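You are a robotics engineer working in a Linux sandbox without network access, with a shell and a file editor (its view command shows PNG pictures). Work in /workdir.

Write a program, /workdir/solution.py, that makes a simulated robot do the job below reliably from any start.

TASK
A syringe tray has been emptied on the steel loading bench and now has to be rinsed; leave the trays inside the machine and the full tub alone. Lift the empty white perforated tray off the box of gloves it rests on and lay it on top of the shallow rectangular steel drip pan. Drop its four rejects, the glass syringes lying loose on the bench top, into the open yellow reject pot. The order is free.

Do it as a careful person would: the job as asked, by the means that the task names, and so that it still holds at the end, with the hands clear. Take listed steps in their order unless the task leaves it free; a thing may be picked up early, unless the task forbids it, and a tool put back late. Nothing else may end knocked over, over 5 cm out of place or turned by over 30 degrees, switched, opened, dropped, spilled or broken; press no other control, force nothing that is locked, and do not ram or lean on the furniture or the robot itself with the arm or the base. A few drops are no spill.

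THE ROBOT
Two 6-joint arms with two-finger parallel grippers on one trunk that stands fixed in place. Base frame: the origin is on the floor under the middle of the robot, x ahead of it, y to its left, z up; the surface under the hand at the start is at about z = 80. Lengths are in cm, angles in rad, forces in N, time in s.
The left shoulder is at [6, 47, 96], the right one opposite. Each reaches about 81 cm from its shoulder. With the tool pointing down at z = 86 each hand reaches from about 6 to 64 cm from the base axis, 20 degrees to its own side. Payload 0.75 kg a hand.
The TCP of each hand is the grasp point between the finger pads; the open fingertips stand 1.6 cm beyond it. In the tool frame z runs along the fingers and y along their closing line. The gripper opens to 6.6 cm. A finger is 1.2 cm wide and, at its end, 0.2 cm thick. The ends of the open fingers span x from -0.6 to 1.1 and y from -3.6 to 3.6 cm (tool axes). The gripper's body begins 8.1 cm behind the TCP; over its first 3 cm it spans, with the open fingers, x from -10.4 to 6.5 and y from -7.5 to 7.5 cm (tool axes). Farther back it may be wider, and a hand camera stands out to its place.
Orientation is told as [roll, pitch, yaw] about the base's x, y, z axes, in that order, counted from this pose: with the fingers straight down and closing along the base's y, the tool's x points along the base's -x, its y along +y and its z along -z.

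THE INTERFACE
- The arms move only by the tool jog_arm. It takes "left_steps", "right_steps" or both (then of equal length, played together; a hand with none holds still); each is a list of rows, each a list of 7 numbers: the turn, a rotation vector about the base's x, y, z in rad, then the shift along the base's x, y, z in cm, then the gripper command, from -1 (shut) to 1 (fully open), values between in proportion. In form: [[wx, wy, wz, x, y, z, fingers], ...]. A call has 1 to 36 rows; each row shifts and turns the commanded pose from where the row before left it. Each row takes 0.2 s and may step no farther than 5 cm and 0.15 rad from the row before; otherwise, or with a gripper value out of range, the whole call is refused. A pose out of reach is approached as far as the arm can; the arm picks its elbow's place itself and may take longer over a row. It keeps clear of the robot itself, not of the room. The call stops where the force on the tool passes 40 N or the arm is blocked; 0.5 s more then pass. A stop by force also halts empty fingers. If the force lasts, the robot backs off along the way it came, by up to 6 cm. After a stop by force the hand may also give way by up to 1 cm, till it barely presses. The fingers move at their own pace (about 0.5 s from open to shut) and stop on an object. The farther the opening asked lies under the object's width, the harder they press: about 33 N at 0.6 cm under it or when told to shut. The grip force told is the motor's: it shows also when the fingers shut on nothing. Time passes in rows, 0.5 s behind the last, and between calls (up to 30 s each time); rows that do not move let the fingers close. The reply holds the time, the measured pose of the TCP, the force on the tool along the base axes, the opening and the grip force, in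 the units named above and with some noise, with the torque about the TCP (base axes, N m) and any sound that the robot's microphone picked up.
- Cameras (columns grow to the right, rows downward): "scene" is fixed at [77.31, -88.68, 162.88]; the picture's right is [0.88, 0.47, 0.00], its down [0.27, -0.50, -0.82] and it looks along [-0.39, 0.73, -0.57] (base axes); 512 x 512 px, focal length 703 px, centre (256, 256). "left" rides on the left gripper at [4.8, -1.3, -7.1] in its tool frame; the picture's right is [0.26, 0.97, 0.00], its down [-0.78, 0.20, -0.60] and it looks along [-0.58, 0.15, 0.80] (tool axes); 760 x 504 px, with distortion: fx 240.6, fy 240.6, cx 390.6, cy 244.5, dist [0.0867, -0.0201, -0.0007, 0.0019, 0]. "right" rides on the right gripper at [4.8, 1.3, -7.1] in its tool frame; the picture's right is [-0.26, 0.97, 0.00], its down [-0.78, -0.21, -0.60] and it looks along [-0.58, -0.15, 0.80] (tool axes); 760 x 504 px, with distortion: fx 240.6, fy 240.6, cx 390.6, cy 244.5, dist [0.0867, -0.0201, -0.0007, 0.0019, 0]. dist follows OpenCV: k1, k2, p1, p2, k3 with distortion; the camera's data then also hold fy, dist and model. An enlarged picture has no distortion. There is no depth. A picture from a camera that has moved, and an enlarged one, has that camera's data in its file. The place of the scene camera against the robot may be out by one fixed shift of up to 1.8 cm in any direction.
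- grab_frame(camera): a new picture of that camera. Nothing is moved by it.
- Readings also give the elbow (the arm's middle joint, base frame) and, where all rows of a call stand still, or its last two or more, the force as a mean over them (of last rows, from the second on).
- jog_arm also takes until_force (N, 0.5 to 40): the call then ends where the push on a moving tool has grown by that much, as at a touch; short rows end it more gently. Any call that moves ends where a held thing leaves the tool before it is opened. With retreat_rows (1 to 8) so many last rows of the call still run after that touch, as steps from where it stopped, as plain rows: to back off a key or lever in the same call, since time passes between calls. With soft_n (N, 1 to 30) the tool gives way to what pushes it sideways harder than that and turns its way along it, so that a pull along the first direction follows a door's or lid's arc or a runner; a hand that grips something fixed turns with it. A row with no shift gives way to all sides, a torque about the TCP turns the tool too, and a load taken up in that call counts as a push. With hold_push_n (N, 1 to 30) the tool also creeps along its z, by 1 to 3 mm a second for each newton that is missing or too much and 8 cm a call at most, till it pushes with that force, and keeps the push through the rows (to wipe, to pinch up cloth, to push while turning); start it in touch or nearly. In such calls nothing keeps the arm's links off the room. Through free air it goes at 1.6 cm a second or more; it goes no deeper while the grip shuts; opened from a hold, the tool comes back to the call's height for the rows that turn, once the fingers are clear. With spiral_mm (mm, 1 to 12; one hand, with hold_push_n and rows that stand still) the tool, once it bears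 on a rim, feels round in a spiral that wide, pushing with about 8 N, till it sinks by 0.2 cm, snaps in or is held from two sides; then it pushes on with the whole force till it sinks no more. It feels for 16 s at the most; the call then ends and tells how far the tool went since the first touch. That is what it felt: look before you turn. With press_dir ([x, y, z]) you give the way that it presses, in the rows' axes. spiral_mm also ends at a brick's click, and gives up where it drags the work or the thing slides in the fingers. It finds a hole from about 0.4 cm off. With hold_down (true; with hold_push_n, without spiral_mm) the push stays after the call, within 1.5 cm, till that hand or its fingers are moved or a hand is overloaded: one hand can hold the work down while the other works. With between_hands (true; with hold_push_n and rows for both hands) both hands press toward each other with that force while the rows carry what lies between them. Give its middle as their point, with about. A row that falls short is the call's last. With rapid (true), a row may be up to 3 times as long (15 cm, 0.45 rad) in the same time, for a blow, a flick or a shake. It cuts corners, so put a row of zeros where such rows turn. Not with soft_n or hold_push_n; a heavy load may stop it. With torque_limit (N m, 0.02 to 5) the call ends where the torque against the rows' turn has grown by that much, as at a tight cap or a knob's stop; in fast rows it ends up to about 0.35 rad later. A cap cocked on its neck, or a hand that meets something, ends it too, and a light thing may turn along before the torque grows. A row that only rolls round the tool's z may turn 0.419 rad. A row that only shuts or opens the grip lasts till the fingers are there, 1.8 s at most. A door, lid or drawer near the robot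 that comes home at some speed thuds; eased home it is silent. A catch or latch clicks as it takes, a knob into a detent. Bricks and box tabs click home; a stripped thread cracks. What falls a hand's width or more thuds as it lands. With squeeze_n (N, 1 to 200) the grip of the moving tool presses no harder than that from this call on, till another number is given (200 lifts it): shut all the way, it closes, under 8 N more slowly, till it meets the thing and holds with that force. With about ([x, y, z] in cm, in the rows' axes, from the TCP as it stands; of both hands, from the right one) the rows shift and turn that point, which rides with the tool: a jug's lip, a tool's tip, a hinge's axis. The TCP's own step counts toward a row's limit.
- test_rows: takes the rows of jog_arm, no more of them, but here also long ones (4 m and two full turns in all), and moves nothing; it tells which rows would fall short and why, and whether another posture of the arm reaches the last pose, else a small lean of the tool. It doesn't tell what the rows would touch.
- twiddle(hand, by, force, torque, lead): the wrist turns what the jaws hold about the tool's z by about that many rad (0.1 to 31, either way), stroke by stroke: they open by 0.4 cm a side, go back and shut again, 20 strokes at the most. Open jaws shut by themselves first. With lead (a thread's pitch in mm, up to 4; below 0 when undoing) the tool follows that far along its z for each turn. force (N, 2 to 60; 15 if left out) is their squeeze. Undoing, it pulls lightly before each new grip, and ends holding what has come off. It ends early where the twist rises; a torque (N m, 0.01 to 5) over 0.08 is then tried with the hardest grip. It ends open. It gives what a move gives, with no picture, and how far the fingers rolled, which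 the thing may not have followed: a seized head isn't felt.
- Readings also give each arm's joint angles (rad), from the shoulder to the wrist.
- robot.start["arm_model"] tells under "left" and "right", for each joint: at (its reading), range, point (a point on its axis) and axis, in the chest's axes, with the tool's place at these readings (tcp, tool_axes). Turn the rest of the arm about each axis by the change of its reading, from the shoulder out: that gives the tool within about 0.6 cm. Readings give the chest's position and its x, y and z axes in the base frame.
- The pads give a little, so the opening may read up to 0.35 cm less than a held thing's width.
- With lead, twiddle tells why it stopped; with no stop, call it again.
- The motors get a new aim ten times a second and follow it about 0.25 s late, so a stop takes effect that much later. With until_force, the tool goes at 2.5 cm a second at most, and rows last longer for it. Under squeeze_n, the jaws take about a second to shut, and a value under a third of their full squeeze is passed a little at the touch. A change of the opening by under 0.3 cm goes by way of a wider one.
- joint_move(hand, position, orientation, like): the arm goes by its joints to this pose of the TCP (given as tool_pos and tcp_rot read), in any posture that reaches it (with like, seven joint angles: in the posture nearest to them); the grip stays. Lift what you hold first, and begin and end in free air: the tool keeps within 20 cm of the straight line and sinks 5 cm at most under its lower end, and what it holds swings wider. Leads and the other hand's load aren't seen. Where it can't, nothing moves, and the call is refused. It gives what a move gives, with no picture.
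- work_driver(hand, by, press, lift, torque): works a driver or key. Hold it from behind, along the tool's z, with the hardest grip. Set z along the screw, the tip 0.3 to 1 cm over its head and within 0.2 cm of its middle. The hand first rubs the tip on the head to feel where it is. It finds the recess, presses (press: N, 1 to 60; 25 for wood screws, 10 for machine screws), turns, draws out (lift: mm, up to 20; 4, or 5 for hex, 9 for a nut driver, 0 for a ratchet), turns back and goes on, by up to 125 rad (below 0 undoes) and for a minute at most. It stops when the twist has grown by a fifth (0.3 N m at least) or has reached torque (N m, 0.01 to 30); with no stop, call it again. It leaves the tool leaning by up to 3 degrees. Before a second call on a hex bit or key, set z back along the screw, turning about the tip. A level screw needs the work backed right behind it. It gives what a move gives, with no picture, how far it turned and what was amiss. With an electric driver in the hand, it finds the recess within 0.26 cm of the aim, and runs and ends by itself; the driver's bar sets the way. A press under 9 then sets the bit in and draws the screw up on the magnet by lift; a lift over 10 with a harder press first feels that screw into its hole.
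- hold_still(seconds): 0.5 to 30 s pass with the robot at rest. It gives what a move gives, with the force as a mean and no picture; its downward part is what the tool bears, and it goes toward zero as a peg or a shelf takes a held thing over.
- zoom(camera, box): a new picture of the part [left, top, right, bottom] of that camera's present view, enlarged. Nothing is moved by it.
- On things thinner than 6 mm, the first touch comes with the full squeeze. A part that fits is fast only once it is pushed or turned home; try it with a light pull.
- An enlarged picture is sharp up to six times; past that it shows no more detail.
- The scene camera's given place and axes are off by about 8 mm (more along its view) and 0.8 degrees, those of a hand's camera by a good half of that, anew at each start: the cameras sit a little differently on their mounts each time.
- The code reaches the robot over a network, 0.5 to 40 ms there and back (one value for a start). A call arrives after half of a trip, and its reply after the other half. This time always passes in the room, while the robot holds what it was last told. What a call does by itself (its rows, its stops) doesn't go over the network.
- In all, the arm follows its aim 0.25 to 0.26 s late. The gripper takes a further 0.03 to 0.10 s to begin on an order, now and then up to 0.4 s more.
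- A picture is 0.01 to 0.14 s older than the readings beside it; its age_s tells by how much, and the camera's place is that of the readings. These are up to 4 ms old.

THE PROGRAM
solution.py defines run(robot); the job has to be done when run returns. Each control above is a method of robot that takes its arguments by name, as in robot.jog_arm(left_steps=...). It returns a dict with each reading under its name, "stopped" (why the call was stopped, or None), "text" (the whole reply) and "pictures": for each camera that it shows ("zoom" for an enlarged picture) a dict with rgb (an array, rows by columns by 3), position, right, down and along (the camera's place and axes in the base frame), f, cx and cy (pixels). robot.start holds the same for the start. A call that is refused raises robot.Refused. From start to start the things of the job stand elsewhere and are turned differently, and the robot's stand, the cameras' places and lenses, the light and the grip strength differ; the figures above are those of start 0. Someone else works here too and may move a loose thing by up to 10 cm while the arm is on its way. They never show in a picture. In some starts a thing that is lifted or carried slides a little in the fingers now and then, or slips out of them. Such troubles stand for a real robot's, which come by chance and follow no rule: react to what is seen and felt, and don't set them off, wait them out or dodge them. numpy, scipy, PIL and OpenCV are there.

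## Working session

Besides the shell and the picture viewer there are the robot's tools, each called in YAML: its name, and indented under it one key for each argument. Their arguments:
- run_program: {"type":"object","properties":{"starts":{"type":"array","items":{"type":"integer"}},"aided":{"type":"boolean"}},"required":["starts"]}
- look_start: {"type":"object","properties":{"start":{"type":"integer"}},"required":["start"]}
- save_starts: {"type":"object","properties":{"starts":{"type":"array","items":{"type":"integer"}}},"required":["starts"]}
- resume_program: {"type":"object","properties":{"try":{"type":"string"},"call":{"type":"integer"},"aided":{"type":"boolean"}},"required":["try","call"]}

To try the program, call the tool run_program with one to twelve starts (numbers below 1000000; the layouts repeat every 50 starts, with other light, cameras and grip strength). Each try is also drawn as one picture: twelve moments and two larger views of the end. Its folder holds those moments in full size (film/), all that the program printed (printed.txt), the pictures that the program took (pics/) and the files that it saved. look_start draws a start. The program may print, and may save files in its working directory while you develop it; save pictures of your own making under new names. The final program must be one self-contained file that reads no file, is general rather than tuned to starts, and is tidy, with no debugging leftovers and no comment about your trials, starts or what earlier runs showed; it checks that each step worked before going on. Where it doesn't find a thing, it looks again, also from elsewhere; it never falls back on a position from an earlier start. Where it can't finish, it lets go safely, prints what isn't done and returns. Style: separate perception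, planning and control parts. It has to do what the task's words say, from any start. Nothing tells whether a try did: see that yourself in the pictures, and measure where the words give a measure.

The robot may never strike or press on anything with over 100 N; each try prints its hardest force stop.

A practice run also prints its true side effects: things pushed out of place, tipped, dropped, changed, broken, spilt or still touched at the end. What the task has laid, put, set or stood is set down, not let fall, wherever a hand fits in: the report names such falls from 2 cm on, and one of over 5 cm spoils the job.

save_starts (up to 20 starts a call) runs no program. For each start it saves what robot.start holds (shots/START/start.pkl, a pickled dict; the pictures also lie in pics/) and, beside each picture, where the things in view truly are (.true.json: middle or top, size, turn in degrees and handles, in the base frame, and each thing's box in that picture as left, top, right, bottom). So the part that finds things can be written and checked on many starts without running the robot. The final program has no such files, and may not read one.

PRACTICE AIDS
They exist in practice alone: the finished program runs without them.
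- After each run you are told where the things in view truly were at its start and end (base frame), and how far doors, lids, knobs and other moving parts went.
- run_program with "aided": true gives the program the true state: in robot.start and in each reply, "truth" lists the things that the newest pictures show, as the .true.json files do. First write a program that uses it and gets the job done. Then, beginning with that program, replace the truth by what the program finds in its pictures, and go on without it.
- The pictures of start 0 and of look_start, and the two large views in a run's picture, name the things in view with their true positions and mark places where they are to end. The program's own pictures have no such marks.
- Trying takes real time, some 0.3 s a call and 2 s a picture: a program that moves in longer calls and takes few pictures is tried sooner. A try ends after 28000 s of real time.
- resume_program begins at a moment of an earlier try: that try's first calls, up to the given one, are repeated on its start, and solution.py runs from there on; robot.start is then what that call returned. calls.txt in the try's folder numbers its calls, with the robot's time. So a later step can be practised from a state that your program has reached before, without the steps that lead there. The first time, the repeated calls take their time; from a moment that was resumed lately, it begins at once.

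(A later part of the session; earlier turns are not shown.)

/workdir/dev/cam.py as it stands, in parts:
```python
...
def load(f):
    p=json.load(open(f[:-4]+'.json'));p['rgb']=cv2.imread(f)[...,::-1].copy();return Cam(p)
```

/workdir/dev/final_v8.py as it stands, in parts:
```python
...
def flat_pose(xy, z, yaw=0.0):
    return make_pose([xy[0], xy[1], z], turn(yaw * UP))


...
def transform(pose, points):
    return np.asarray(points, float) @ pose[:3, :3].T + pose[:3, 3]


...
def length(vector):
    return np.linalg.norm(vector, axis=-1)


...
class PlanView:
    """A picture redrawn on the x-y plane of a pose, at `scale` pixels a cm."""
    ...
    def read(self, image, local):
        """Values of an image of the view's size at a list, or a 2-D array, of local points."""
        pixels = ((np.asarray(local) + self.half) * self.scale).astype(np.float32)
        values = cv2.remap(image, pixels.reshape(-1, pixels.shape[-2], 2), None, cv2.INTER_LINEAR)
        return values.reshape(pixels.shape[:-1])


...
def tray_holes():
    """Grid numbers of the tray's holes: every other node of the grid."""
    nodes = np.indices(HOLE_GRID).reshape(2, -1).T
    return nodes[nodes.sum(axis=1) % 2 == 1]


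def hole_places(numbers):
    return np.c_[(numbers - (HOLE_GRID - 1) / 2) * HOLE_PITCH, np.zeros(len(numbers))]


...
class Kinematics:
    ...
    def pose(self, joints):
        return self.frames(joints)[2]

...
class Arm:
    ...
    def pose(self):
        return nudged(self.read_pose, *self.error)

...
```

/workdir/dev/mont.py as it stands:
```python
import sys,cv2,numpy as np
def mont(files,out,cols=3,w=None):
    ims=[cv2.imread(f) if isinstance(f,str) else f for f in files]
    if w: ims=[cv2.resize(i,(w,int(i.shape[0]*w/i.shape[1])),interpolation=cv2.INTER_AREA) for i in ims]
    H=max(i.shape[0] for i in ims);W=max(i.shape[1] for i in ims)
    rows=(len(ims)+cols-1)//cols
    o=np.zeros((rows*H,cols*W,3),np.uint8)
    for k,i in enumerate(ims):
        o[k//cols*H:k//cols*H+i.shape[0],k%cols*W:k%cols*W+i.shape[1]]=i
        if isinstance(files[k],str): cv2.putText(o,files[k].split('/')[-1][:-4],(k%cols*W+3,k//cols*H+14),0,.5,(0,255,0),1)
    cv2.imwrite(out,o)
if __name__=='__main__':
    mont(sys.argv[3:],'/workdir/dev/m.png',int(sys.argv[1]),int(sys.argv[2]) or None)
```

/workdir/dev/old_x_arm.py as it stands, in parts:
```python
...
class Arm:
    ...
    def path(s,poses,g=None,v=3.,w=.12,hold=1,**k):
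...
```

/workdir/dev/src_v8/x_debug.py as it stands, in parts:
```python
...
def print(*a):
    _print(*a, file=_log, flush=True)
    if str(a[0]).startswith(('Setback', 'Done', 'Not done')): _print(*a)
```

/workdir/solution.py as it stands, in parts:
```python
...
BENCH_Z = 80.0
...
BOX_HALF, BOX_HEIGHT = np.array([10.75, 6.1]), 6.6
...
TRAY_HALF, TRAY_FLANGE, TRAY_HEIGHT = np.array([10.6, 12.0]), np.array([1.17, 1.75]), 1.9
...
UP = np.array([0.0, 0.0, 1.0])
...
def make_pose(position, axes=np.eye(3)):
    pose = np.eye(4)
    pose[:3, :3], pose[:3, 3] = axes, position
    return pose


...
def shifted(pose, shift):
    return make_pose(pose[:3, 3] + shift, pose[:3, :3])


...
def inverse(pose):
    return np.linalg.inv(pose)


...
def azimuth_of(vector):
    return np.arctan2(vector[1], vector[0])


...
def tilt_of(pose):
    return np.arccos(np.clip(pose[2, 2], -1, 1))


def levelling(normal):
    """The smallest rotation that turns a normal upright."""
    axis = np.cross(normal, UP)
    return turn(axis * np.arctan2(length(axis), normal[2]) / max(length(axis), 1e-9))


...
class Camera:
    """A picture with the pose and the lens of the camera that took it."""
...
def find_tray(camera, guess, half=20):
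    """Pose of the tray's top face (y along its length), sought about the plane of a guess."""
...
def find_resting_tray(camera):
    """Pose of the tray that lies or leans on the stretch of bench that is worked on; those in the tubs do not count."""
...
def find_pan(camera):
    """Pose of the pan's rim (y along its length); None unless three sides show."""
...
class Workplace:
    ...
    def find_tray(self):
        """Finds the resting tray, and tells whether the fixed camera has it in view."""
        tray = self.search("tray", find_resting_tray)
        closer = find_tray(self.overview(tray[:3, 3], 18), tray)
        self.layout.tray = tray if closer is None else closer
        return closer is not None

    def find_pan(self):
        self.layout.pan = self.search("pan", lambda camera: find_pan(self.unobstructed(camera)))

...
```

run_program:
  starts: [2019,2020,2021,2022,2023,2024,2025,2026,2027,2028,2029,2030]
  aided: false

```text
start 2019: the program ran to its end; ended at 237 s after 150 calls; force stops 0; side effects: none; picture: runs/024_start2019/film.png
truly, at the start (base frame, cm): empty syringe tray middle [52.0, 23.0, 87.5], turned -90.0 degrees; steel drip pan middle [51.3, -6.6, 81.4], turned -99.0 degrees; sound sample syringe middle [25.9, -3.0, 80.5], turned -90.0 degrees; reject pot middle [26.4, 17.7, 85.9], turned -173.0 degrees; sound sample syringe middle [25.9, -8.0, 80.5], turned -90.0 degrees; sound sample syringe middle [25.9, -13.0, 80.5], turned -90.0 degrees; cracked sample syringe middle [25.9, -18.0, 80.5], turned -90.0 degrees; tip cap middle [22.5, -13.0, 80.4], turned -90.0 degrees; tip cap middle [22.5, -8.0, 80.4], turned -90.0 degrees; tip cap middle [22.5, -18.0, 80.4], turned -90.0 degrees; tip cap middle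 [22.5, -3.0, 80.4], turned -90.0 degrees; magnifying glass middle [51.5, 69.5, 80.9], turned -85.0 degrees; sponge middle [51.0, 50.0, 81.6]; batch card middle [63.0, 72.0, 80.0], turned -86.0 degrees; wiping cloth middle [57.8, 91.8, 80.1]
truly, at the end (base frame, cm): empty syringe tray middle [50.8, -7.3, 83.7], turned -79.0 degrees; steel drip pan middle [51.3, -6.6, 81.4], turned -99.0 degrees; reject pot middle [26.4, 17.8, 85.9], turned -173.0 degrees; sponge middle [51.0, 50.0, 81.6]; magnifying glass middle [51.5, 69.5, 80.9], turned -85.0 degrees; batch card middle [63.0, 72.0, 80.0], turned -86.0 degrees; tare button middle [69.4, 39.2, 81.9], slid to -0.0 (shut 0.0, open 0.2); box of nitrile gloves middle [52.0, 23.0, 83.3], turned 0.0 degrees; ink pad middle [78.5, 69.0, 80.8], turned -90.0 degrees
truly, parts that move: tare button slides from 0 (shut) to 2 (open) mm: -0 at the start, -0 to -0 on the way, -0 at the end; right bench drawer slides from 0 (shut) to 340 (open) mm: 0 at the start, 0 to 0 on the way, 0 at the end; left bench drawer slides from 0 (shut) to 340 (open) mm: 0 at the start, 0 to 0 on the way, 0 at the end
Done.

start 2020: the program ran to its end; ended at 280 s after 173 calls; force stops 0; side effects: none; picture: runs/024_start2020/film.png
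truly, at the start (base frame, cm): empty syringe tray middle [52.0, 23.0, 87.5], turned -90.0 degrees; steel drip pan middle [49.8, 0.0, 81.4], turned -91.0 degrees; sound sample syringe middle [25.9, -3.0, 80.5], turned -90.0 degrees; reject pot middle [27.2, 12.5, 85.9], turned 43.0 degrees; sound sample syringe middle [25.9, -8.0, 80.5], turned -90.0 degrees; sound sample syringe middle [25.9, -13.0, 80.5], turned -90.0 degrees; cracked sample syringe middle [25.9, -18.0, 80.5], turned -90.0 degrees; tip cap middle [22.5, -13.0, 80.4], turned -90.0 degrees; tip cap middle [22.5, -8.0, 80.4], turned -90.0 degrees; tip cap middle [22.5, -18.0, 80.4], turned -90.0 degrees; tip cap middle [22.5, -3.0, 80.4], turned -90.0 degrees; box of nitrile gloves middle [52.0, 23.0, 83.3], turned 0.0 degrees
truly, at the end (base frame, cm): empty syringe tray middle [49.6, -1.4, 83.7], turned -67.0 degrees; steel drip pan middle [49.8, 0.0, 81.4], turned -91.0 degrees; reject pot middle [27.2, 12.5, 85.9], turned 43.0 degrees; sponge middle [51.0, 50.0, 81.6]
truly, parts that move: left bench drawer slides from 0 (shut) to 340 (open) mm: 0 at the start, 0 to 0 on the way, 0 at the end; right bench drawer slides from 0 (shut) to 340 (open) mm: 0 at the start, 0 to 0 on the way, 0 at the end; tare button slides from 0 (shut) to 2 (open) mm: -0 at the start, -0 to -0 on the way, -0 at the end
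Done.

start 2021: the program ran to its end; ended at 500 s after 313 calls; force stops 0; side effects: none; picture: runs/024_start2021/film.png
truly, at the start (base frame, cm): empty syringe tray middle [52.0, 23.0, 87.5], turned -90.0 degrees; steel drip pan middle [59.5, 3.6, 81.4], turned 102.0 degrees; sound sample syringe middle [25.9, -3.0, 80.5], turned -90.0 degrees; reject pot middle [29.8, 10.1, 85.9], turned -48.0 degrees; sound sample syringe middle [25.9, -8.0, 80.5], turned -90.0 degrees; sound sample syringe middle [25.9, -13.0, 80.5], turned -90.0 degrees; cracked sample syringe middle [25.9, -18.0, 80.5], turned -90.0 degrees; tip cap middle [22.5, -13.0, 80.4], turned -90.0 degrees; tip cap middle [22.5, -8.0, 80.4], turned -90.0 degrees; tip cap middle [22.5, -18.0, 80.4], turned -90.0 degrees; tip cap middle [22.5, -3.0, 80.4], turned -90.0 degrees; magnifying glass middle [51.5, 69.5, 80.9], turned -85.0 degrees; sponge middle [51.0, 50.0, 81.6]; batch card middle [63.0, 72.0, 80.0], turned -86.0 degrees; wiping cloth middle [57.8, 91.8, 80.1]
truly, at the end (base frame, cm): empty syringe tray middle [60.7, 3.2, 83.7], turned -97.0 degrees; steel drip pan middle [59.5, 3.6, 81.4], turned 102.0 degrees; reject pot middle [29.8, 10.1, 85.9], turned -48.0 degrees; sponge middle [51.0, 50.0, 81.6]
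truly, parts that move: tare button slides from 0 (shut) to 2 (open) mm: -0 at the start, -0 to -0 on the way, -0 at the end; right bench drawer slides from 0 (shut) to 340 (open) mm: 0 at the start, 0 to 0 on the way, 0 at the end
Setback: the syringe is not where it was seen
Setback: the tray does not come to rest on the pan
Setback: the tray does not come to rest on the pan
Setback: the tray does not come to rest on the pan
Setback: the tray does not come to rest on the pan
Setback: the right arm was held up: stopped in row 9 (right hand): the held thing left the tool; the commanded pose is now the measured one
Setback: the right arm was held up: out of reach
Setback: the right arm was held up: out of reach
Setback: the right arm was held up: out of reach
Setback: the right arm was held up: out of reach
Setback: the right arm was held up: out of reach
Not done: the tray does not lie on the drip pan.

start 2022: the program ran to its end; ended at 319 s after 197 calls; force stops 0; side effects: none; picture: runs/024_start2022/film.png
truly, at the start (base frame, cm): empty syringe tray middle [52.0, 23.0, 87.5], turned -90.0 degrees; steel drip pan middle [45.8, -13.2, 81.4], turned 147.0 degrees; sound sample syringe middle [25.9, -3.0, 80.5], turned -90.0 degrees; reject pot middle [33.3, 8.0, 85.9], turned -93.0 degrees; sound sample syringe middle [25.9, -8.0, 80.5], turned -90.0 degrees; sound sample syringe middle [25.9, -13.0, 80.5], turned -90.0 degrees; cracked sample syringe middle [25.9, -18.0, 80.5], turned -90.0 degrees; tip cap middle [22.5, -18.0, 80.4], turned -90.0 degrees; tip cap middle [22.5, -13.0, 80.4], turned -90.0 degrees; magnifying glass middle [51.5, 69.5, 80.9], turned -85.0 degrees; tip cap middle [22.5, -8.0, 80.4], turned -90.0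 degrees; tip cap middle [22.5, -3.0, 80.4], turned -90.0 degrees; sponge middle [51.0, 50.0, 81.6]; batch card middle [63.0, 72.0, 80.0], turned -86.0 degrees; left bench drawer middle [37.8, 69.0, 67.3], slid to 0.0 (shut 0.0, open 34.0); wiping cloth middle [57.8, 91.8, 80.1]
truly, at the end (base frame, cm): empty syringe tray middle [45.6, -12.5, 83.7], turned -71.0 degrees; steel drip pan middle [45.8, -13.2, 81.4], turned 147.0 degrees; reject pot middle [33.4, 8.1, 85.9], turned -93.0 degrees
truly, parts that move: left bench drawer slides from 0 (shut) to 340 (open) mm: 0 at the start, 0 to 0 on the way, 0 at the end; tare button slides from 0 (shut) to 2 (open) mm: -0 at the start, -0 to -0 on the way, -0 at the end; right bench drawer slides from 0 (shut) to 340 (open) mm: 0 at the start, 0 to 0 on the way, 0 at the end
Setback: the fingers have no good hold on the tray
Done.

start 2023: the program ran to its end; ended at 277 s after 170 calls; force stops 0; side effects: none; picture: runs/024_start2023/film.png
truly, at the start (base frame, cm): empty syringe tray middle [52.0, 23.0, 87.5], turned -90.0 degrees; steel drip pan middle [42.3, -10.5, 81.4], turned 177.0 degrees; sound sample syringe middle [25.9, -3.0, 80.5], turned -90.0 degrees; reject pot middle [26.9, 13.2, 85.9], turned 140.0 degrees; sound sample syringe middle [25.9, -8.0, 80.5], turned -90.0 degrees; sound sample syringe middle [25.9, -13.0, 80.5], turned -90.0 degrees; cracked sample syringe middle [25.9, -18.0, 80.5], turned -90.0 degrees; magnifying glass middle [51.5, 69.5, 80.9], turned -85.0 degrees; tip cap middle [22.5, -18.0, 80.4], turned -90.0 degrees; tip cap middle [22.5, -13.0, 80.4], turned -90.0 degrees; tip cap middle [22.5, -8.0, 80.4], turned -90.0 degrees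; tip cap middle [22.5, -3.0, 80.4], turned -90.0 degrees; sponge middle [51.0, 50.0, 81.6]; batch card middle [63.0, 72.0, 80.0], turned -86.0 degrees; wiping cloth middle [57.8, 91.8, 80.1]
truly, at the end (base frame, cm): empty syringe tray middle [42.5, -9.9, 83.7], turned -66.0 degrees; steel drip pan middle [42.3, -10.5, 81.4], turned 177.0 degrees; reject pot middle [26.9, 13.3, 85.9], turned 140.0 degrees; sponge middle [51.0, 50.0, 81.6]; magnifying glass middle [51.5, 69.5, 80.9], turned -85.0 degrees
truly, parts that move: tare button slides from 0 (shut) to 2 (open) mm: -0 at the start, -0 to -0 on the way, -0 at the end; right bench drawer slides from 0 (shut) to 340 (open) mm: 0 at the start, 0 to 0 on the way, 0 at the end; left bench drawer slides from 0 (shut) to 340 (open) mm: 0 at the start, 0 to 0 on the way, 0 at the end
Done.

start 2024: the program ran to its end; ended at 286 s after 182 calls; force stops 0; side effects: none; picture: runs/024_start2024/film.png
truly, at the start (base frame, cm): empty syringe tray middle [52.0, 23.0, 87.5], turned -90.0 degrees; steel drip pan middle [53.8, -8.7, 81.4], turned 95.0 degrees; sound sample syringe middle [25.9, -3.0, 80.5], turned -90.0 degrees; reject pot middle [30.0, 11.1, 85.9], turned 65.0 degrees; sound sample syringe middle [25.9, -8.0, 80.5], turned -90.0 degrees; sound sample syringe middle [25.9, -13.0, 80.5], turned -90.0 degrees; cracked sample syringe middle [25.9, -18.0, 80.5], turned -90.0 degrees; tip cap middle [22.5, -18.0, 80.4], turned -90.0 degrees; tip cap middle [22.5, -13.0, 80.4], turned -90.0 degrees; tip cap middle [22.5, -8.0, 80.4], turned -90.0 degrees; magnifying glass middle [51.5, 69.5, 80.9], turned -85.0 degrees; tip cap middle [22.5, -3.0, 80.4], turned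 -90.0 degrees; sponge middle [51.0, 50.0, 81.6]; batch card middle [63.0, 72.0, 80.0], turned -86.0 degrees; wiping cloth middle [57.8, 91.8, 80.1]
truly, at the end (base frame, cm): empty syringe tray middle [53.9, -8.7, 83.7], turned -114.0 degrees; steel drip pan middle [53.8, -8.7, 81.4], turned 95.0 degrees; reject pot middle [30.0, 11.2, 85.9], turned 65.0 degrees; magnifying glass middle [51.5, 69.5, 80.9], turned -85.0 degrees
truly, parts that move: tare button slides from 0 (shut) to 2 (open) mm: -0 at the start, -0 to -0 on the way, -0 at the end; right bench drawer slides from 0 (shut) to 340 (open) mm: 0 at the start, 0 to 0 on the way, 0 at the end
Done.

start 2025: the program ran to its end; ended at 264 s after 161 calls; force stops 0; side effects: none; picture: runs/024_start2025/film.png
truly, at the start (base frame, cm): empty syringe tray middle [57.0, 23.0, 87.5], turned -90.0 degrees; steel drip pan middle [58.2, -15.4, 81.4], turned 47.0 degrees; sound sample syringe middle [30.9, -3.0, 80.5], turned -90.0 degrees; reject pot middle [36.3, 13.1, 85.9], turned -3.0 degrees; sound sample syringe middle [30.9, -8.0, 80.5], turned -90.0 degrees; sound sample syringe middle [30.9, -13.0, 80.5], turned -90.0 degrees; cracked sample syringe middle [30.9, -18.0, 80.5], turned -90.0 degrees; tip cap middle [27.5, -13.0, 80.4], turned -90.0 degrees; tip cap middle [27.5, -8.0, 80.4], turned -90.0 degrees; tip cap middle [27.5, -18.0, 80.4], turned -90.0 degrees; tip cap middle [27.5, -3.0, 80.4], turned -90.0 degrees; box of nitrile gloves middle [57.0, 23.0, 83.3], turned 0.0 degrees
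truly, at the end (base frame, cm): empty syringe tray middle [58.1, -15.9, 83.7], turned -91.0 degrees; steel drip pan middle [58.2, -15.4, 81.4], turned 47.0 degrees; reject pot middle [36.3, 13.2, 85.9], turned -2.0 degrees; sponge middle [56.0, 50.0, 81.6]; magnifying glass middle [56.5, 69.5, 80.9], turned -85.0 degrees
truly, parts that move: left bench drawer slides from 0 (shut) to 340 (open) mm: 0 at the start, 0 to 0 on the way, 0 at the end; tare button slides from 0 (shut) to 2 (open) mm: -0 at the start, -0 to -0 on the way, -0 at the end; right bench drawer slides from 0 (shut) to 340 (open) mm: 0 at the start, 0 to 0 on the way, 0 at the end
Done.

start 2026: the program ran to its end; ended at 275 s after 171 calls; force stops 0; side effects: none; picture: runs/024_start2026/film.png
truly, at the start (base frame, cm): empty syringe tray middle [52.0, 23.0, 87.5], turned -90.0 degrees; steel drip pan middle [55.1, -17.6, 81.4], turned -24.0 degrees; sound sample syringe middle [25.9, -3.0, 80.5], turned -90.0 degrees; reject pot middle [30.9, 10.4, 85.9], turned -66.0 degrees; sound sample syringe middle [25.9, -8.0, 80.5], turned -90.0 degrees; sound sample syringe middle [25.9, -13.0, 80.5], turned -90.0 degrees; cracked sample syringe middle [25.9, -18.0, 80.5], turned -90.0 degrees; tip cap middle [22.5, -18.0, 80.4], turned -90.0 degrees; tip cap middle [22.5, -13.0, 80.4], turned -90.0 degrees; tip cap middle [22.5, -8.0, 80.4], turned -90.0 degrees; tip cap middle [22.5, -3.0, 80.4], turned -90.0 degrees; box of nitrile gloves middle [52.0, 23.0, 83.3], turned 0.0 degrees
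truly, at the end (base frame, cm): empty syringe tray middle [55.5, -17.6, 83.7], turned -90.0 degrees; steel drip pan middle [55.1, -17.6, 81.4], turned -24.0 degrees; reject pot middle [31.0, 10.5, 85.9], turned -66.0 degrees; sponge middle [51.0, 50.0, 81.6]; magnifying glass middle [51.5, 69.5, 80.9], turned -85.0 degrees
truly, parts that move: tare button slides from 0 (shut) to 2 (open) mm: -0 at the start, -0 to -0 on the way, -0 at the end; right bench drawer slides from 0 (shut) to 340 (open) mm: 0 at the start, 0 to 0 on the way, 0 at the end
Done.

start 2027: the program ran to its end; ended at 276 s after 178 calls; force stops 0; side effects: none; picture: runs/024_start2027/film.png
truly, at the start (base frame, cm): empty syringe tray middle [57.0, 28.0, 87.5], turned -90.0 degrees; steel drip pan middle [60.9, -14.3, 81.4], turned -72.0 degrees; sound sample syringe middle [30.9, 2.0, 80.5], turned -90.0 degrees; reject pot middle [37.4, 11.3, 85.9], turned 99.0 degrees; sound sample syringe middle [30.9, -3.0, 80.5], turned -90.0 degrees; sound sample syringe middle [30.9, -8.0, 80.5], turned -90.0 degrees; cracked sample syringe middle [30.9, -13.0, 80.5], turned -90.0 degrees; tip cap middle [27.5, -13.0, 80.4], turned -90.0 degrees; tip cap middle [27.5, -8.0, 80.4], turned -90.0 degrees; tip cap middle [27.5, -3.0, 80.4], turned -90.0 degrees; tip cap middle [27.5, 2.0, 80.4], turned -90.0 degrees; magnifying glass middle [56.5, 74.5, 80.9], turned -85.0 degrees; sponge middle [56.0, 55.0, 81.6]; left bench drawer middle [42.8, 74.0, 67.3], slid to 0.0 (shut 0.0, open 34.0); right bench drawer middle [42.8, -14.8, 67.3], slid to 0.0 (shut 0.0, open 34.0)
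truly, at the end (base frame, cm): empty syringe tray middle [60.8, -15.1, 83.7], turned -90.0 degrees; steel drip pan middle [60.9, -14.3, 81.4], turned -72.0 degrees; reject pot middle [37.5, 11.4, 85.9], turned 100.0 degrees
truly, parts that move: left bench drawer slides from 0 (shut) to 340 (open) mm: 0 at the start, 0 to 0 on the way, 0 at the end; right bench drawer slides from 0 (shut) to 340 (open) mm: 0 at the start, 0 to 0 on the way, 0 at the end; tare button slides from 0 (shut) to 2 (open) mm: -0 at the start, -0 to -0 on the way, -0 at the end
Done.

start 2028: the program ran to its end; ended at 265 s after 165 calls; force stops 0; side effects: none; picture: runs/024_start2028/film.png
truly, at the start (base frame, cm): empty syringe tray middle [52.0, 23.0, 87.5], turned -90.0 degrees; steel drip pan middle [55.7, 1.5, 81.4], turned 62.0 degrees; sound sample syringe middle [25.9, -3.0, 80.5], turned -90.0 degrees; reject pot middle [32.2, 11.0, 85.9], turned 142.0 degrees; sound sample syringe middle [25.9, -8.0, 80.5], turned -90.0 degrees; sound sample syringe middle [25.9, -13.0, 80.5], turned -90.0 degrees; cracked sample syringe middle [25.9, -18.0, 80.5], turned -90.0 degrees; tip cap middle [22.5, -8.0, 80.4], turned -90.0 degrees; tip cap middle [22.5, -13.0, 80.4], turned -90.0 degrees; tip cap middle [22.5, -3.0, 80.4], turned -90.0 degrees; tip cap middle [22.5, -18.0, 80.4], turned -90.0 degrees; box of nitrile gloves middle [52.0, 23.0, 83.3], turned 0.0 degrees
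truly, at the end (base frame, cm): empty syringe tray middle [55.1, 0.6, 83.7], turned -89.0 degrees; steel drip pan middle [55.7, 1.5, 81.4], turned 62.0 degrees; reject pot middle [32.2, 11.1, 85.9], turned 142.0 degrees
truly, parts that move: tare button slides from 0 (shut) to 2 (open) mm: -0 at the start, -0 to -0 on the way, -0 at the end; right bench drawer slides from 0 (shut) to 340 (open) mm: 0 at the start, 0 to 0 on the way, 0 at the end
Done.

start 2029: the program ran to its end; ended at 275 s after 175 calls; force stops 0; side effects: none; picture: runs/024_start2029/film.png
truly, at the start (base frame, cm): empty syringe tray middle [52.0, 18.0, 87.5], turned -90.0 degrees; steel drip pan middle [59.3, -0.9, 81.4], turned 96.0 degrees; sound sample syringe middle [25.9, -8.0, 80.5], turned -90.0 degrees; reject pot middle [30.3, 9.0, 85.9], turned 155.0 degrees; sound sample syringe middle [25.9, -13.0, 80.5], turned -90.0 degrees; sound sample syringe middle [25.9, -18.0, 80.5], turned -90.0 degrees; cracked sample syringe middle [25.9, -23.0, 80.5], turned -90.0 degrees; tip cap middle [22.5, -18.0, 80.4], turned -90.0 degrees; tip cap middle [22.5, -13.0, 80.4], turned -90.0 degrees; tip cap middle [22.5, -23.0, 80.4], turned -90.0 degrees; tip cap middle [22.5, -8.0, 80.4], turned -90.0 degrees; magnifying glass middle [51.5, 64.5, 80.9], turned -85.0 degrees; sponge middle [51.0, 45.0, 81.6]; batch card middle [63.0, 67.0, 80.0], turned -86.0 degrees; wiping cloth middle [57.8, 86.8, 80.1]
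truly, at the end (base frame, cm): empty syringe tray middle [58.5, -2.0, 83.7], turned -96.0 degrees; steel drip pan middle [59.3, -0.9, 81.4], turned 96.0 degrees; reject pot middle [30.3, 9.0, 85.9], turned 155.0 degrees; magnifying glass middle [51.5, 64.5, 80.9], turned -85.0 degrees
truly, parts that move: right bench drawer slides from 0 (shut) to 340 (open) mm: 0 at the start, 0 to 0 on the way, 0 at the end; tare button slides from 0 (shut) to 2 (open) mm: -0 at the start, -0 to -0 on the way, -0 at the end
Done.

start 2030: the program ran to its end; ended at 282 s after 175 calls; force stops 0; side effects: none; picture: runs/024_start2030/film.png
truly, at the start (base frame, cm): empty syringe tray middle [52.0, 23.0, 87.5], turned -90.0 degrees; steel drip pan middle [49.7, -4.0, 81.4], turned 62.0 degrees; sound sample syringe middle [25.9, -3.0, 80.5], turned -90.0 degrees; reject pot middle [30.5, 18.0, 85.9], turned -13.0 degrees; sound sample syringe middle [25.9, -8.0, 80.5], turned -90.0 degrees; sound sample syringe middle [25.9, -13.0, 80.5], turned -90.0 degrees; cracked sample syringe middle [25.9, -18.0, 80.5], turned -90.0 degrees; tip cap middle [22.5, -18.0, 80.4], turned -90.0 degrees; tip cap middle [22.5, -13.0, 80.4], turned -90.0 degrees; magnifying glass middle [51.5, 69.5, 80.9], turned -85.0 degrees; sponge middle [51.0, 50.0, 81.6]; batch card middle [63.0, 72.0, 80.0], turned -86.0 degrees; wiping cloth middle [57.8, 91.8, 80.1]
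truly, at the end (base frame, cm): empty syringe tray middle [49.5, -4.2, 83.7], turned -85.0 degrees; steel drip pan middle [49.7, -4.0, 81.4], turned 62.0 degrees; reject pot middle [30.5, 18.1, 85.9], turned -12.0 degrees; sponge middle [51.0, 50.0, 81.6]
truly, parts that move: tare button slides from 0 (shut) to 2 (open) mm: -0 at the start, -0 to -0 on the way, -0 at the end; right bench drawer slides from 0 (shut) to 340 (open) mm: 0 at the start, 0 to 0 on the way, 0 at the end
Done.
```

View /workdir/runs/024_start2021/film.png

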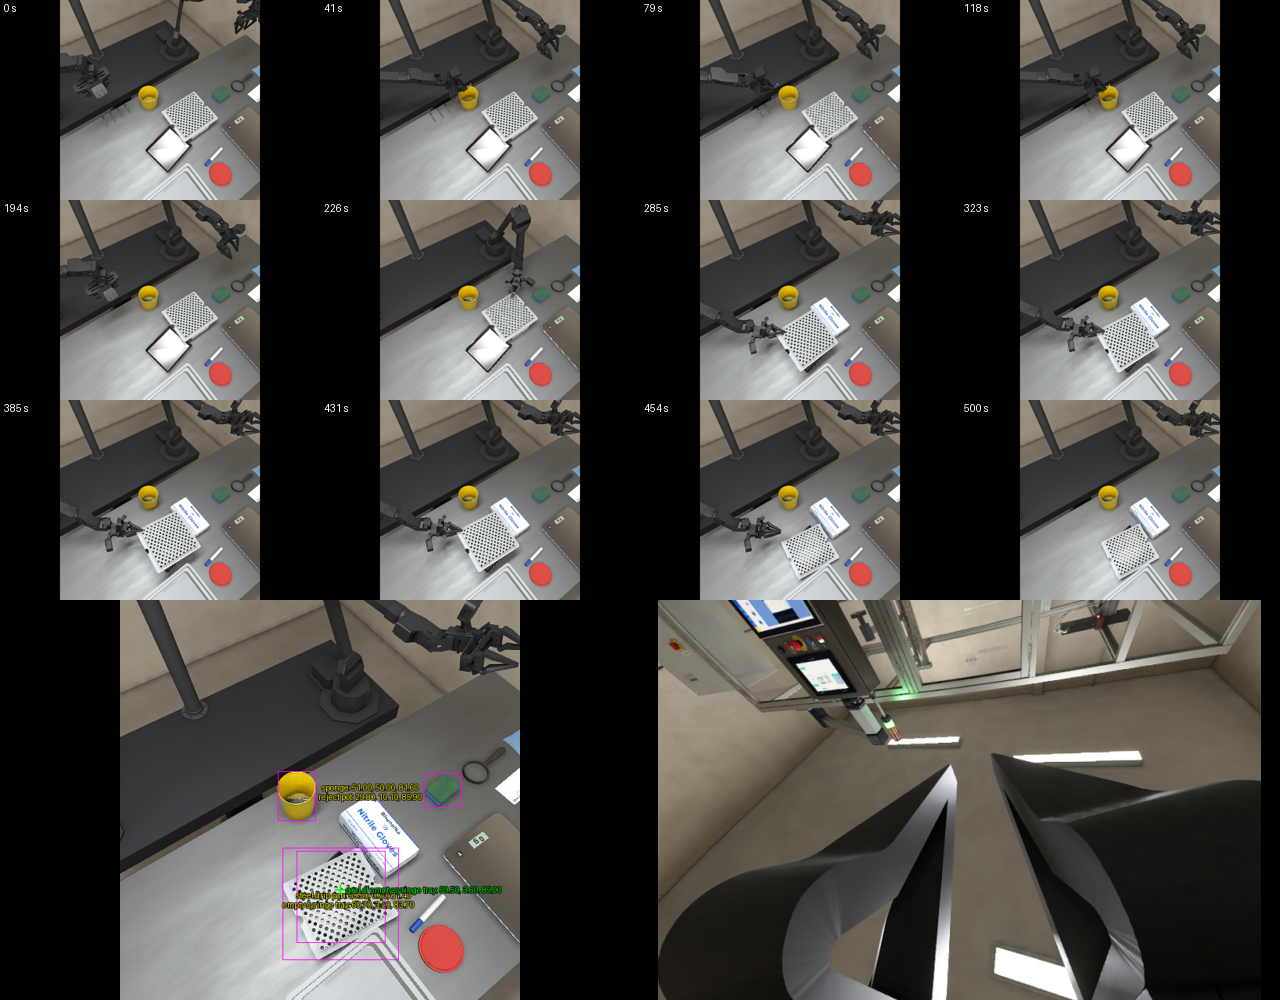

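```bash
cd /workdir/runs/024_start2021; ls; ls pics | grep png | tr '\n' ' '; echo; sed -n '125,315p' calls.txt | cut -c1-170
```

```text
calls.txt
film
film.png
pics
printed.txt
solution.py
000_left.png 000_right.png 000_scene.png 001_scene.png 002_zoom.png 003_scene.png 004_scene.png 008_right.png 009_scene.png 012_scene.png 013_right.png 016_right.png 027_right.png 028_scene.png 030_right.png 031_scene.png 039_right.png 040_scene.png 043_scene.png 044_right.png 046_right.png 057_right.png 058_scene.png 060_right.png 061_scene.png 069_right.png 070_scene.png 073_scene.png 074_right.png 076_right.png 087_right.png 088_scene.png 090_right.png 091_scene.png 098_right.png 099_scene.png 103_scene.png 104_right.png 109_right.png 110_scene.png 112_scene.png 113_right.png 116_right.png 125_right.png 126_scene.png 128_right.png 129_scene.png 136_right.png 137_scene.png 139_scene.png 140_zoom.png 141_scene.png 142_scene.png 147_zoom.png 148_scene.png 149_left.png 155_zoom.png 163_zoom.png 165_zoom.png 167_zoom.png 170_zoom.png 173_zoom.png 174_scene.png 175_right.png 180_zoom.png 184_zoom.png 189_zoom.png 191_zoom.png 192_scene.png 194_zoom.png 195_scene.png 197_zoom.png 198_scene.png 200_zoom.png 202_zoom.png 204_zoom.png 209_zoom.png 216_zoom.png 218_zoom.png 219_scene.png 221_zoom.png 222_scene.png 224_zoom.png 225_scene.png 227_zoom.png 229_zoom.png 231_zoom.png 236_zoom.png 243_zoom.png 245_zoom.png 246_scene.png 248_zoom.png 249_scene.png 251_zoom.png 252_scene.png 254_zoom.png 256_zoom.png 258_zoom.png 263_zoom.png 270_zoom.png 272_zoom.png 273_scene.png 275_zoom.png 276_scene.png 278_zoom.png 279_scene.png 281_zoom.png 283_zoom.png 285_zoom.png 290_zoom.png 297_zoom.png 299_zoom.png 300_scene.png 302_zoom.png 303_scene.png 305_zoom.png 306_scene.png 308_zoom.png 310_zoom.png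 312_zoom.png 317_zoom.png 321_zoom.png 324_zoom.png 325_scene.png 328_zoom.png 329_scene.png 332_zoom.png 333_scene.png 335_zoom.png 337_zoom.png 
125 213.8 s grab_frame
126 213.9 s grab_frame
127 216.4 s jog_arm
128 217.3 s jog_arm
129 218.8 s jog_arm
130 220.3 s jog_arm
131 222.0 s jog_arm
132 222.0 s zoom
133 224.7 s jog_arm
134 225.8 s jog_arm
135 226.8 s jog_arm
136 227.8 s jog_arm
137 228.7 s jog_arm
138 230.2 s jog_arm
139 230.2 s zoom
140 233.6 s jog_arm
141 233.6 s zoom
142 235.4 s jog_arm
143 235.4 s zoom
144 239.8 s jog_arm
145 239.8 s zoom
146 241.9 s joint_move
147 248.5 s jog_arm
148 248.5 s zoom
149 248.8 s grab_frame
150 248.9 s grab_frame
151 251.4 s jog_arm
152 252.9 s jog_arm
153 254.4 s jog_arm
154 256.1 s jog_arm
155 256.1 s zoom
156 258.0 s jog_arm
157 258.9 s jog_arm
158 260.6 s jog_arm
159 260.6 s zoom
160 262.6 s jog_arm
161 264.5 s jog_arm
162 270.7 s jog_arm
163 270.7 s zoom
164 273.0 s jog_arm
165 273.0 s zoom
166 273.4 s grab_frame
167 278.4 s jog_arm
168 278.4 s zoom
169 278.7 s grab_frame
170 284.6 s jog_arm
171 284.6 s zoom
172 284.9 s grab_frame
173 286.9 s jog_arm
174 286.9 s zoom
175 289.1 s jog_arm
176 289.1 s zoom
177 290.3 s jog_arm
178 290.3 s zoom
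179 292.9 s jog_arm
180 294.8 s jog_arm
181 296.9 s jog_arm
182 298.4 s jog_arm
183 298.4 s zoom
184 300.6 s jog_arm
185 302.8 s jog_arm
186 305.1 s jog_arm
187 306.6 s jog_arm
188 309.3 s jog_arm
189 309.3 s zoom
190 312.1 s jog_arm
191 312.1 s zoom
192 312.4 s grab_frame
193 316.7 s jog_arm
194 316.7 s zoom
195 317.0 s grab_frame
196 322.5 s jog_arm
197 322.5 s zoom
198 322.8 s grab_frame
199 324.8 s jog_arm
200 324.8 s zoom
201 327.0 s jog_arm
202 327.0 s zoom
203 328.2 s jog_arm
204 328.2 s zoom
205 330.5 s jog_arm
206 332.4 s jog_arm
207 334.3 s jog_arm
208 335.8 s jog_arm
209 335.8 s zoom
210 338.1 s jog_arm
211 340.3 s jog_arm
212 343.1 s jog_arm
213 344.4 s jog_arm
214 347.1 s jog_arm
215 347.1 s zoom
216 349.3 s jog_arm
217 349.3 s zoom
218 349.6 s grab_frame
219 353.5 s jog_arm
220 353.5 s zoom
221 353.8 s grab_frame
222 358.7 s jog_arm
223 358.7 s zoom
224 359.0 s grab_frame
225 361.1 s jog_arm
226 361.1 s zoom
227 363.3 s jog_arm
228 363.3 s zoom
229 364.5 s jog_arm
230 364.5 s zoom
231 366.8 s jog_arm
232 368.9 s jog_arm
233 370.8 s jog_arm
234 372.3 s jog_arm
235 372.3 s zoom
236 374.5 s jog_arm
237 376.4 s jog_arm
238 379.1 s jog_arm
239 380.6 s jog_arm
240 383.3 s jog_arm
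241 383.3 s zoom
242 385.1 s jog_arm
243 385.1 s zoom
244 385.4 s grab_frame
245 389.3 s jog_arm
246 389.3 s zoom
247 389.5 s grab_frame
248 394.2 s jog_arm
249 394.2 s zoom
250 394.5 s grab_frame
251 396.4 s jog_arm
252 396.4 s zoom
253 398.6 s jog_arm
254 398.6 s zoom
255 399.7 s jog_arm
256 399.7 s zoom
257 401.9 s jog_arm
258 404.0 s jog_arm
259 405.9 s jog_arm
260 407.4 s jog_arm
261 407.4 s zoom
262 409.6 s jog_arm
263 411.7 s jog_arm
264 414.3 s jog_arm
265 415.8 s jog_arm
266 418.5 s jog_arm
267 418.5 s zoom
268 420.7 s jog_arm
269 420.7 s zoom
270 421.1 s grab_frame
271 425.0 s jog_arm
272 425.0 s zoom
273 425.3 s grab_frame
274 430.6 s jog_arm
275 430.6 s zoom
276 431.0 s grab_frame
277 433.0 s jog_arm
278 433.0 s zoom
279 435.2 s jog_arm
280 435.2 s zoom
281 436.4 s jog_arm
282 436.4 s zoom
283 438.8 s jog_arm
284 440.9 s jog_arm
285 442.8 s jog_arm
286 444.3 s jog_arm
287 444.3 s zoom
288 446.6 s jog_arm
289 448.7 s jog_arm
290 451.3 s jog_arm
291 451.3 s zoom
292 453.8 s jog_arm
293 453.8 s zoom
294 454.0 s grab_frame
295 462.2 s jog_arm
296 465.3 s jog_arm
297 465.3 s zoom
298 465.4 s grab_frame
299 475.0 s jog_arm
300 478.1 s jog_arm
301 478.1 s zoom
302 478.4 s grab_frame
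303 481.2 s jog_arm
304 481.2 s zoom
305 482.2 s jog_arm
306 482.2 s zoom
307 485.0 s jog_arm
308 485.7 s jog_arm
309 486.5 s jog_arm
310 487.2 s jog_arm
311 495.0 s jog_arm
312 498.9 s jog_arm
313 500.5 s jog_arm
```

```bash
cd /workdir/dev && cat > chk21.py <<'EOF'
import json,sys,glob,numpy as np,cv2
sys.path.insert(0,'/workdir')
sys.dont_write_bytecode=True
from solution import *
np.set_printoptions(precision=2,suppress=True)
D=sys.argv[1]+'/pics/'
def cam(n):
    j=json.load(open(D+n+'.json')); j['rgb']=cv2.imread(D+n+'.png')[...,::-1]; return j
j=cam('001_scene'); print({k:v for k,v in j.items() if k!='rgb'})
t=find_resting_tray(Camera(j)); seen=find_tray(Camera(cam('002_zoom')),t)
print('whole',t[:3,3],t[:3,2]); print('zoom',seen[:3,3],seen[:3,2]*57.3)
level = make_pose(np.r_[seen[:2, 3], BENCH_Z + BOX_HEIGHT + TRAY_HEIGHT], levelling(seen[:3, 2]) @ seen[:3, :3])
fix=level@inverse(seen)
c=Camera(cam('004_scene'));c.pose=fix@c.pose;pan=find_pan(c);print('pan',pan[:3,3],np.degrees(azimuth_of(pan[:3,0])))
for n in sys.argv[2:]:
    c=Camera(cam(n));c.pose=fix@c.pose
    s=find_tray(c,shifted(pan,2*UP))
    if s is None: s=find_resting_tray(c)
    print(n,None if s is None else (s[:3,3],s[:3,2]*57.3,round(tilt_of(s),3),round(np.degrees(azimuth_of(s[:3,0])))))
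EOF
python3 chk21.py ../runs/024_start2021 140_zoom 204_zoom 209_zoom 236_zoom 263_zoom 290_zoom 317_zoom 321_zoom 324_zoom 328_zoom 332_zoom 335_zoom 337_zoom; cd ../runs/024_start2021/pics; python3 /workdir/dev/mont.py 3 480 002_zoom.png 204_zoom.png 209_zoom.png 290_zoom.png 321_zoom.png 332_zoom.png; ls m.png /workdir/dev/m.png
```

```text
{'position': [76.22, -14.03, 182.1], 'right': [0.5672, 0.8236, 0.0], 'down': [0.7283, -0.5016, -0.4669], 'along': [-0.3845, 0.2648, -0.8843], 'f': 472.5, 'cx': 256.0, 'cy': 256.0, 'age_s': 0.033}
whole [52.04 22.69 88.35] [-0.01  0.01  1.  ]
zoom [52.05 22.69 88.31] [-0.55  0.46 57.3 ]
pan [59.29  4.14 82.8 ] 11.768024177606685
140_zoom (array([52.05, 22.7 , 88.49]), array([ 0.01, -0.  , 57.3 ]), np.float64(0.0), 0)
204_zoom (array([58.73,  2.88, 87.31]), array([ 6.99,  8.22, 56.27]), np.float64(0.189), 0)
209_zoom (array([58.84,  2.6 , 85.7 ]), array([-3.62,  1.23, 57.17]), np.float64(0.067), -1)
236_zoom (array([58.63,  2.71, 85.55]), array([-3.75,  0.7 , 57.17]), np.float64(0.067), -4)
263_zoom (array([58.69,  2.6 , 85.51]), array([-3.91,  0.48, 57.16]), np.float64(0.069), -4)
290_zoom (array([58.72,  2.54, 85.5 ]), array([-3.84,  0.51, 57.17]), np.float64(0.068), -4)
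317_zoom (array([58.66,  2.65, 85.47]), array([-3.89,  0.44, 57.17]), np.float64(0.068), -5)
321_zoom (array([59.35,  2.89, 86.71]), array([12.59,  2.42, 55.85]), np.float64(0.226), -6)
324_zoom None
328_zoom None
332_zoom (array([60.76,  2.83, 85.59]), array([-1.09,  0.42, 57.29]), np.float64(0.02), -7)
335_zoom (array([60.73,  2.84, 85.47]), array([-0.71, -0.14, 57.3 ]), np.float64(0.013), -7)
337_zoom None
/workdir/dev/m.pngls: cannot access 'm.png': No such file or directory
```

View /workdir/dev/m.png

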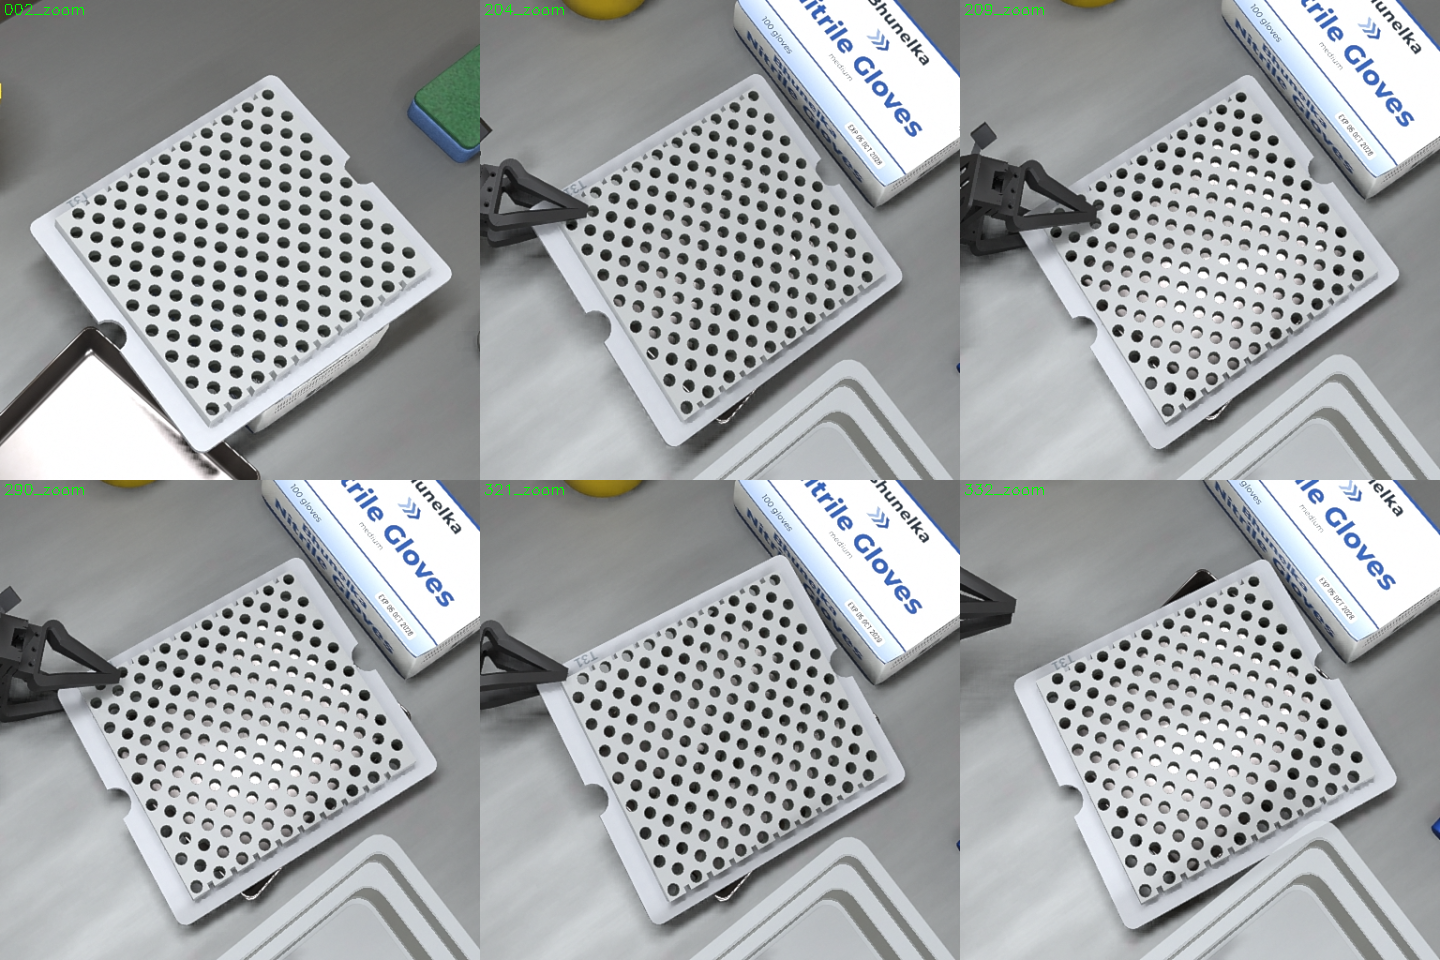

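```bash
cd /workdir/dev && cat > rim1.py <<'EOF'
import json,sys,glob,os,numpy as np,cv2,pickle,time
sys.path.insert(0,'/workdir/dev'); sys.dont_write_bytecode=True
from final_v8 import *
np.set_printoptions(precision=2,suppress=True)
def cam(f):
    j=json.load(open(f[:-4]+'.json')); j['rgb']=cv2.imread(f)[...,::-1]; return Camera(j)
def profile(c,pose):
    v=PlanView(c,pose,14,20); h=hole_places(tray_holes())[:,:2]
    eye=transform(inverse(pose),c.pose[:3,3]); far=-eye[:2]/length(eye[:2]); side=np.array([-far[1],far[0]])
    r=np.arange(-0.7,0.71,0.05)
    return [np.median(v.read(v.grey,h[:,None]+r[None,:,None]*d),axis=0) for d in (far,side)]
if __name__=='__main__':
    for f,z in (('024_start2021/pics/002_zoom.png',88.5),('024_start2021/pics/335_zoom.png',84.7),('024_start2020/pics/002_zoom.png',88.5),('024_start2025/pics/002_zoom.png',88.5)):
        c=cam('/workdir/runs/'+f); p=find_tray(c,flat_pose([55,12],z),30)
        print(f,p[:3,3],c.size,c.focal)
        for a in profile(c,p): print(np.round(a).astype(int))
EOF
python3 rim1.py; ls /workdir/runs | awk -F_ '{print $1}' | sort | uniq -c | tr '\n' ' '
```

```text
024_start2021/pics/002_zoom.png [52.05 22.7  88.31] [512 512] [1475.1 1475.1]
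[218 218 221 225 212 155  89  51  37  38  38  38  38  38  39  41  48  61
  71  73  73  71  77 107 161 208 222 220 218]
[218 218 221 222 192 122  64  46  45  46  44  43  42  40  39  38  39  43
  51  58  61  58  67 115 188 222 221 218 218]
      1 002       1 004       1 005       1 006       1 007       1 008       1 009       1 010       1 011       1 012       4 013       8 014       1 015      12 016      12 017      12 018      12 019      12 020      12 021       6 022       3 023      12 024 Traceback (most recent call last):
  File "/workdir/dev/rim1.py", line 15, in <module>
    print(f,p[:3,3],c.size,c.focal)
            ~^^^^^^
TypeError: 'NoneType' object is not subscriptable
```

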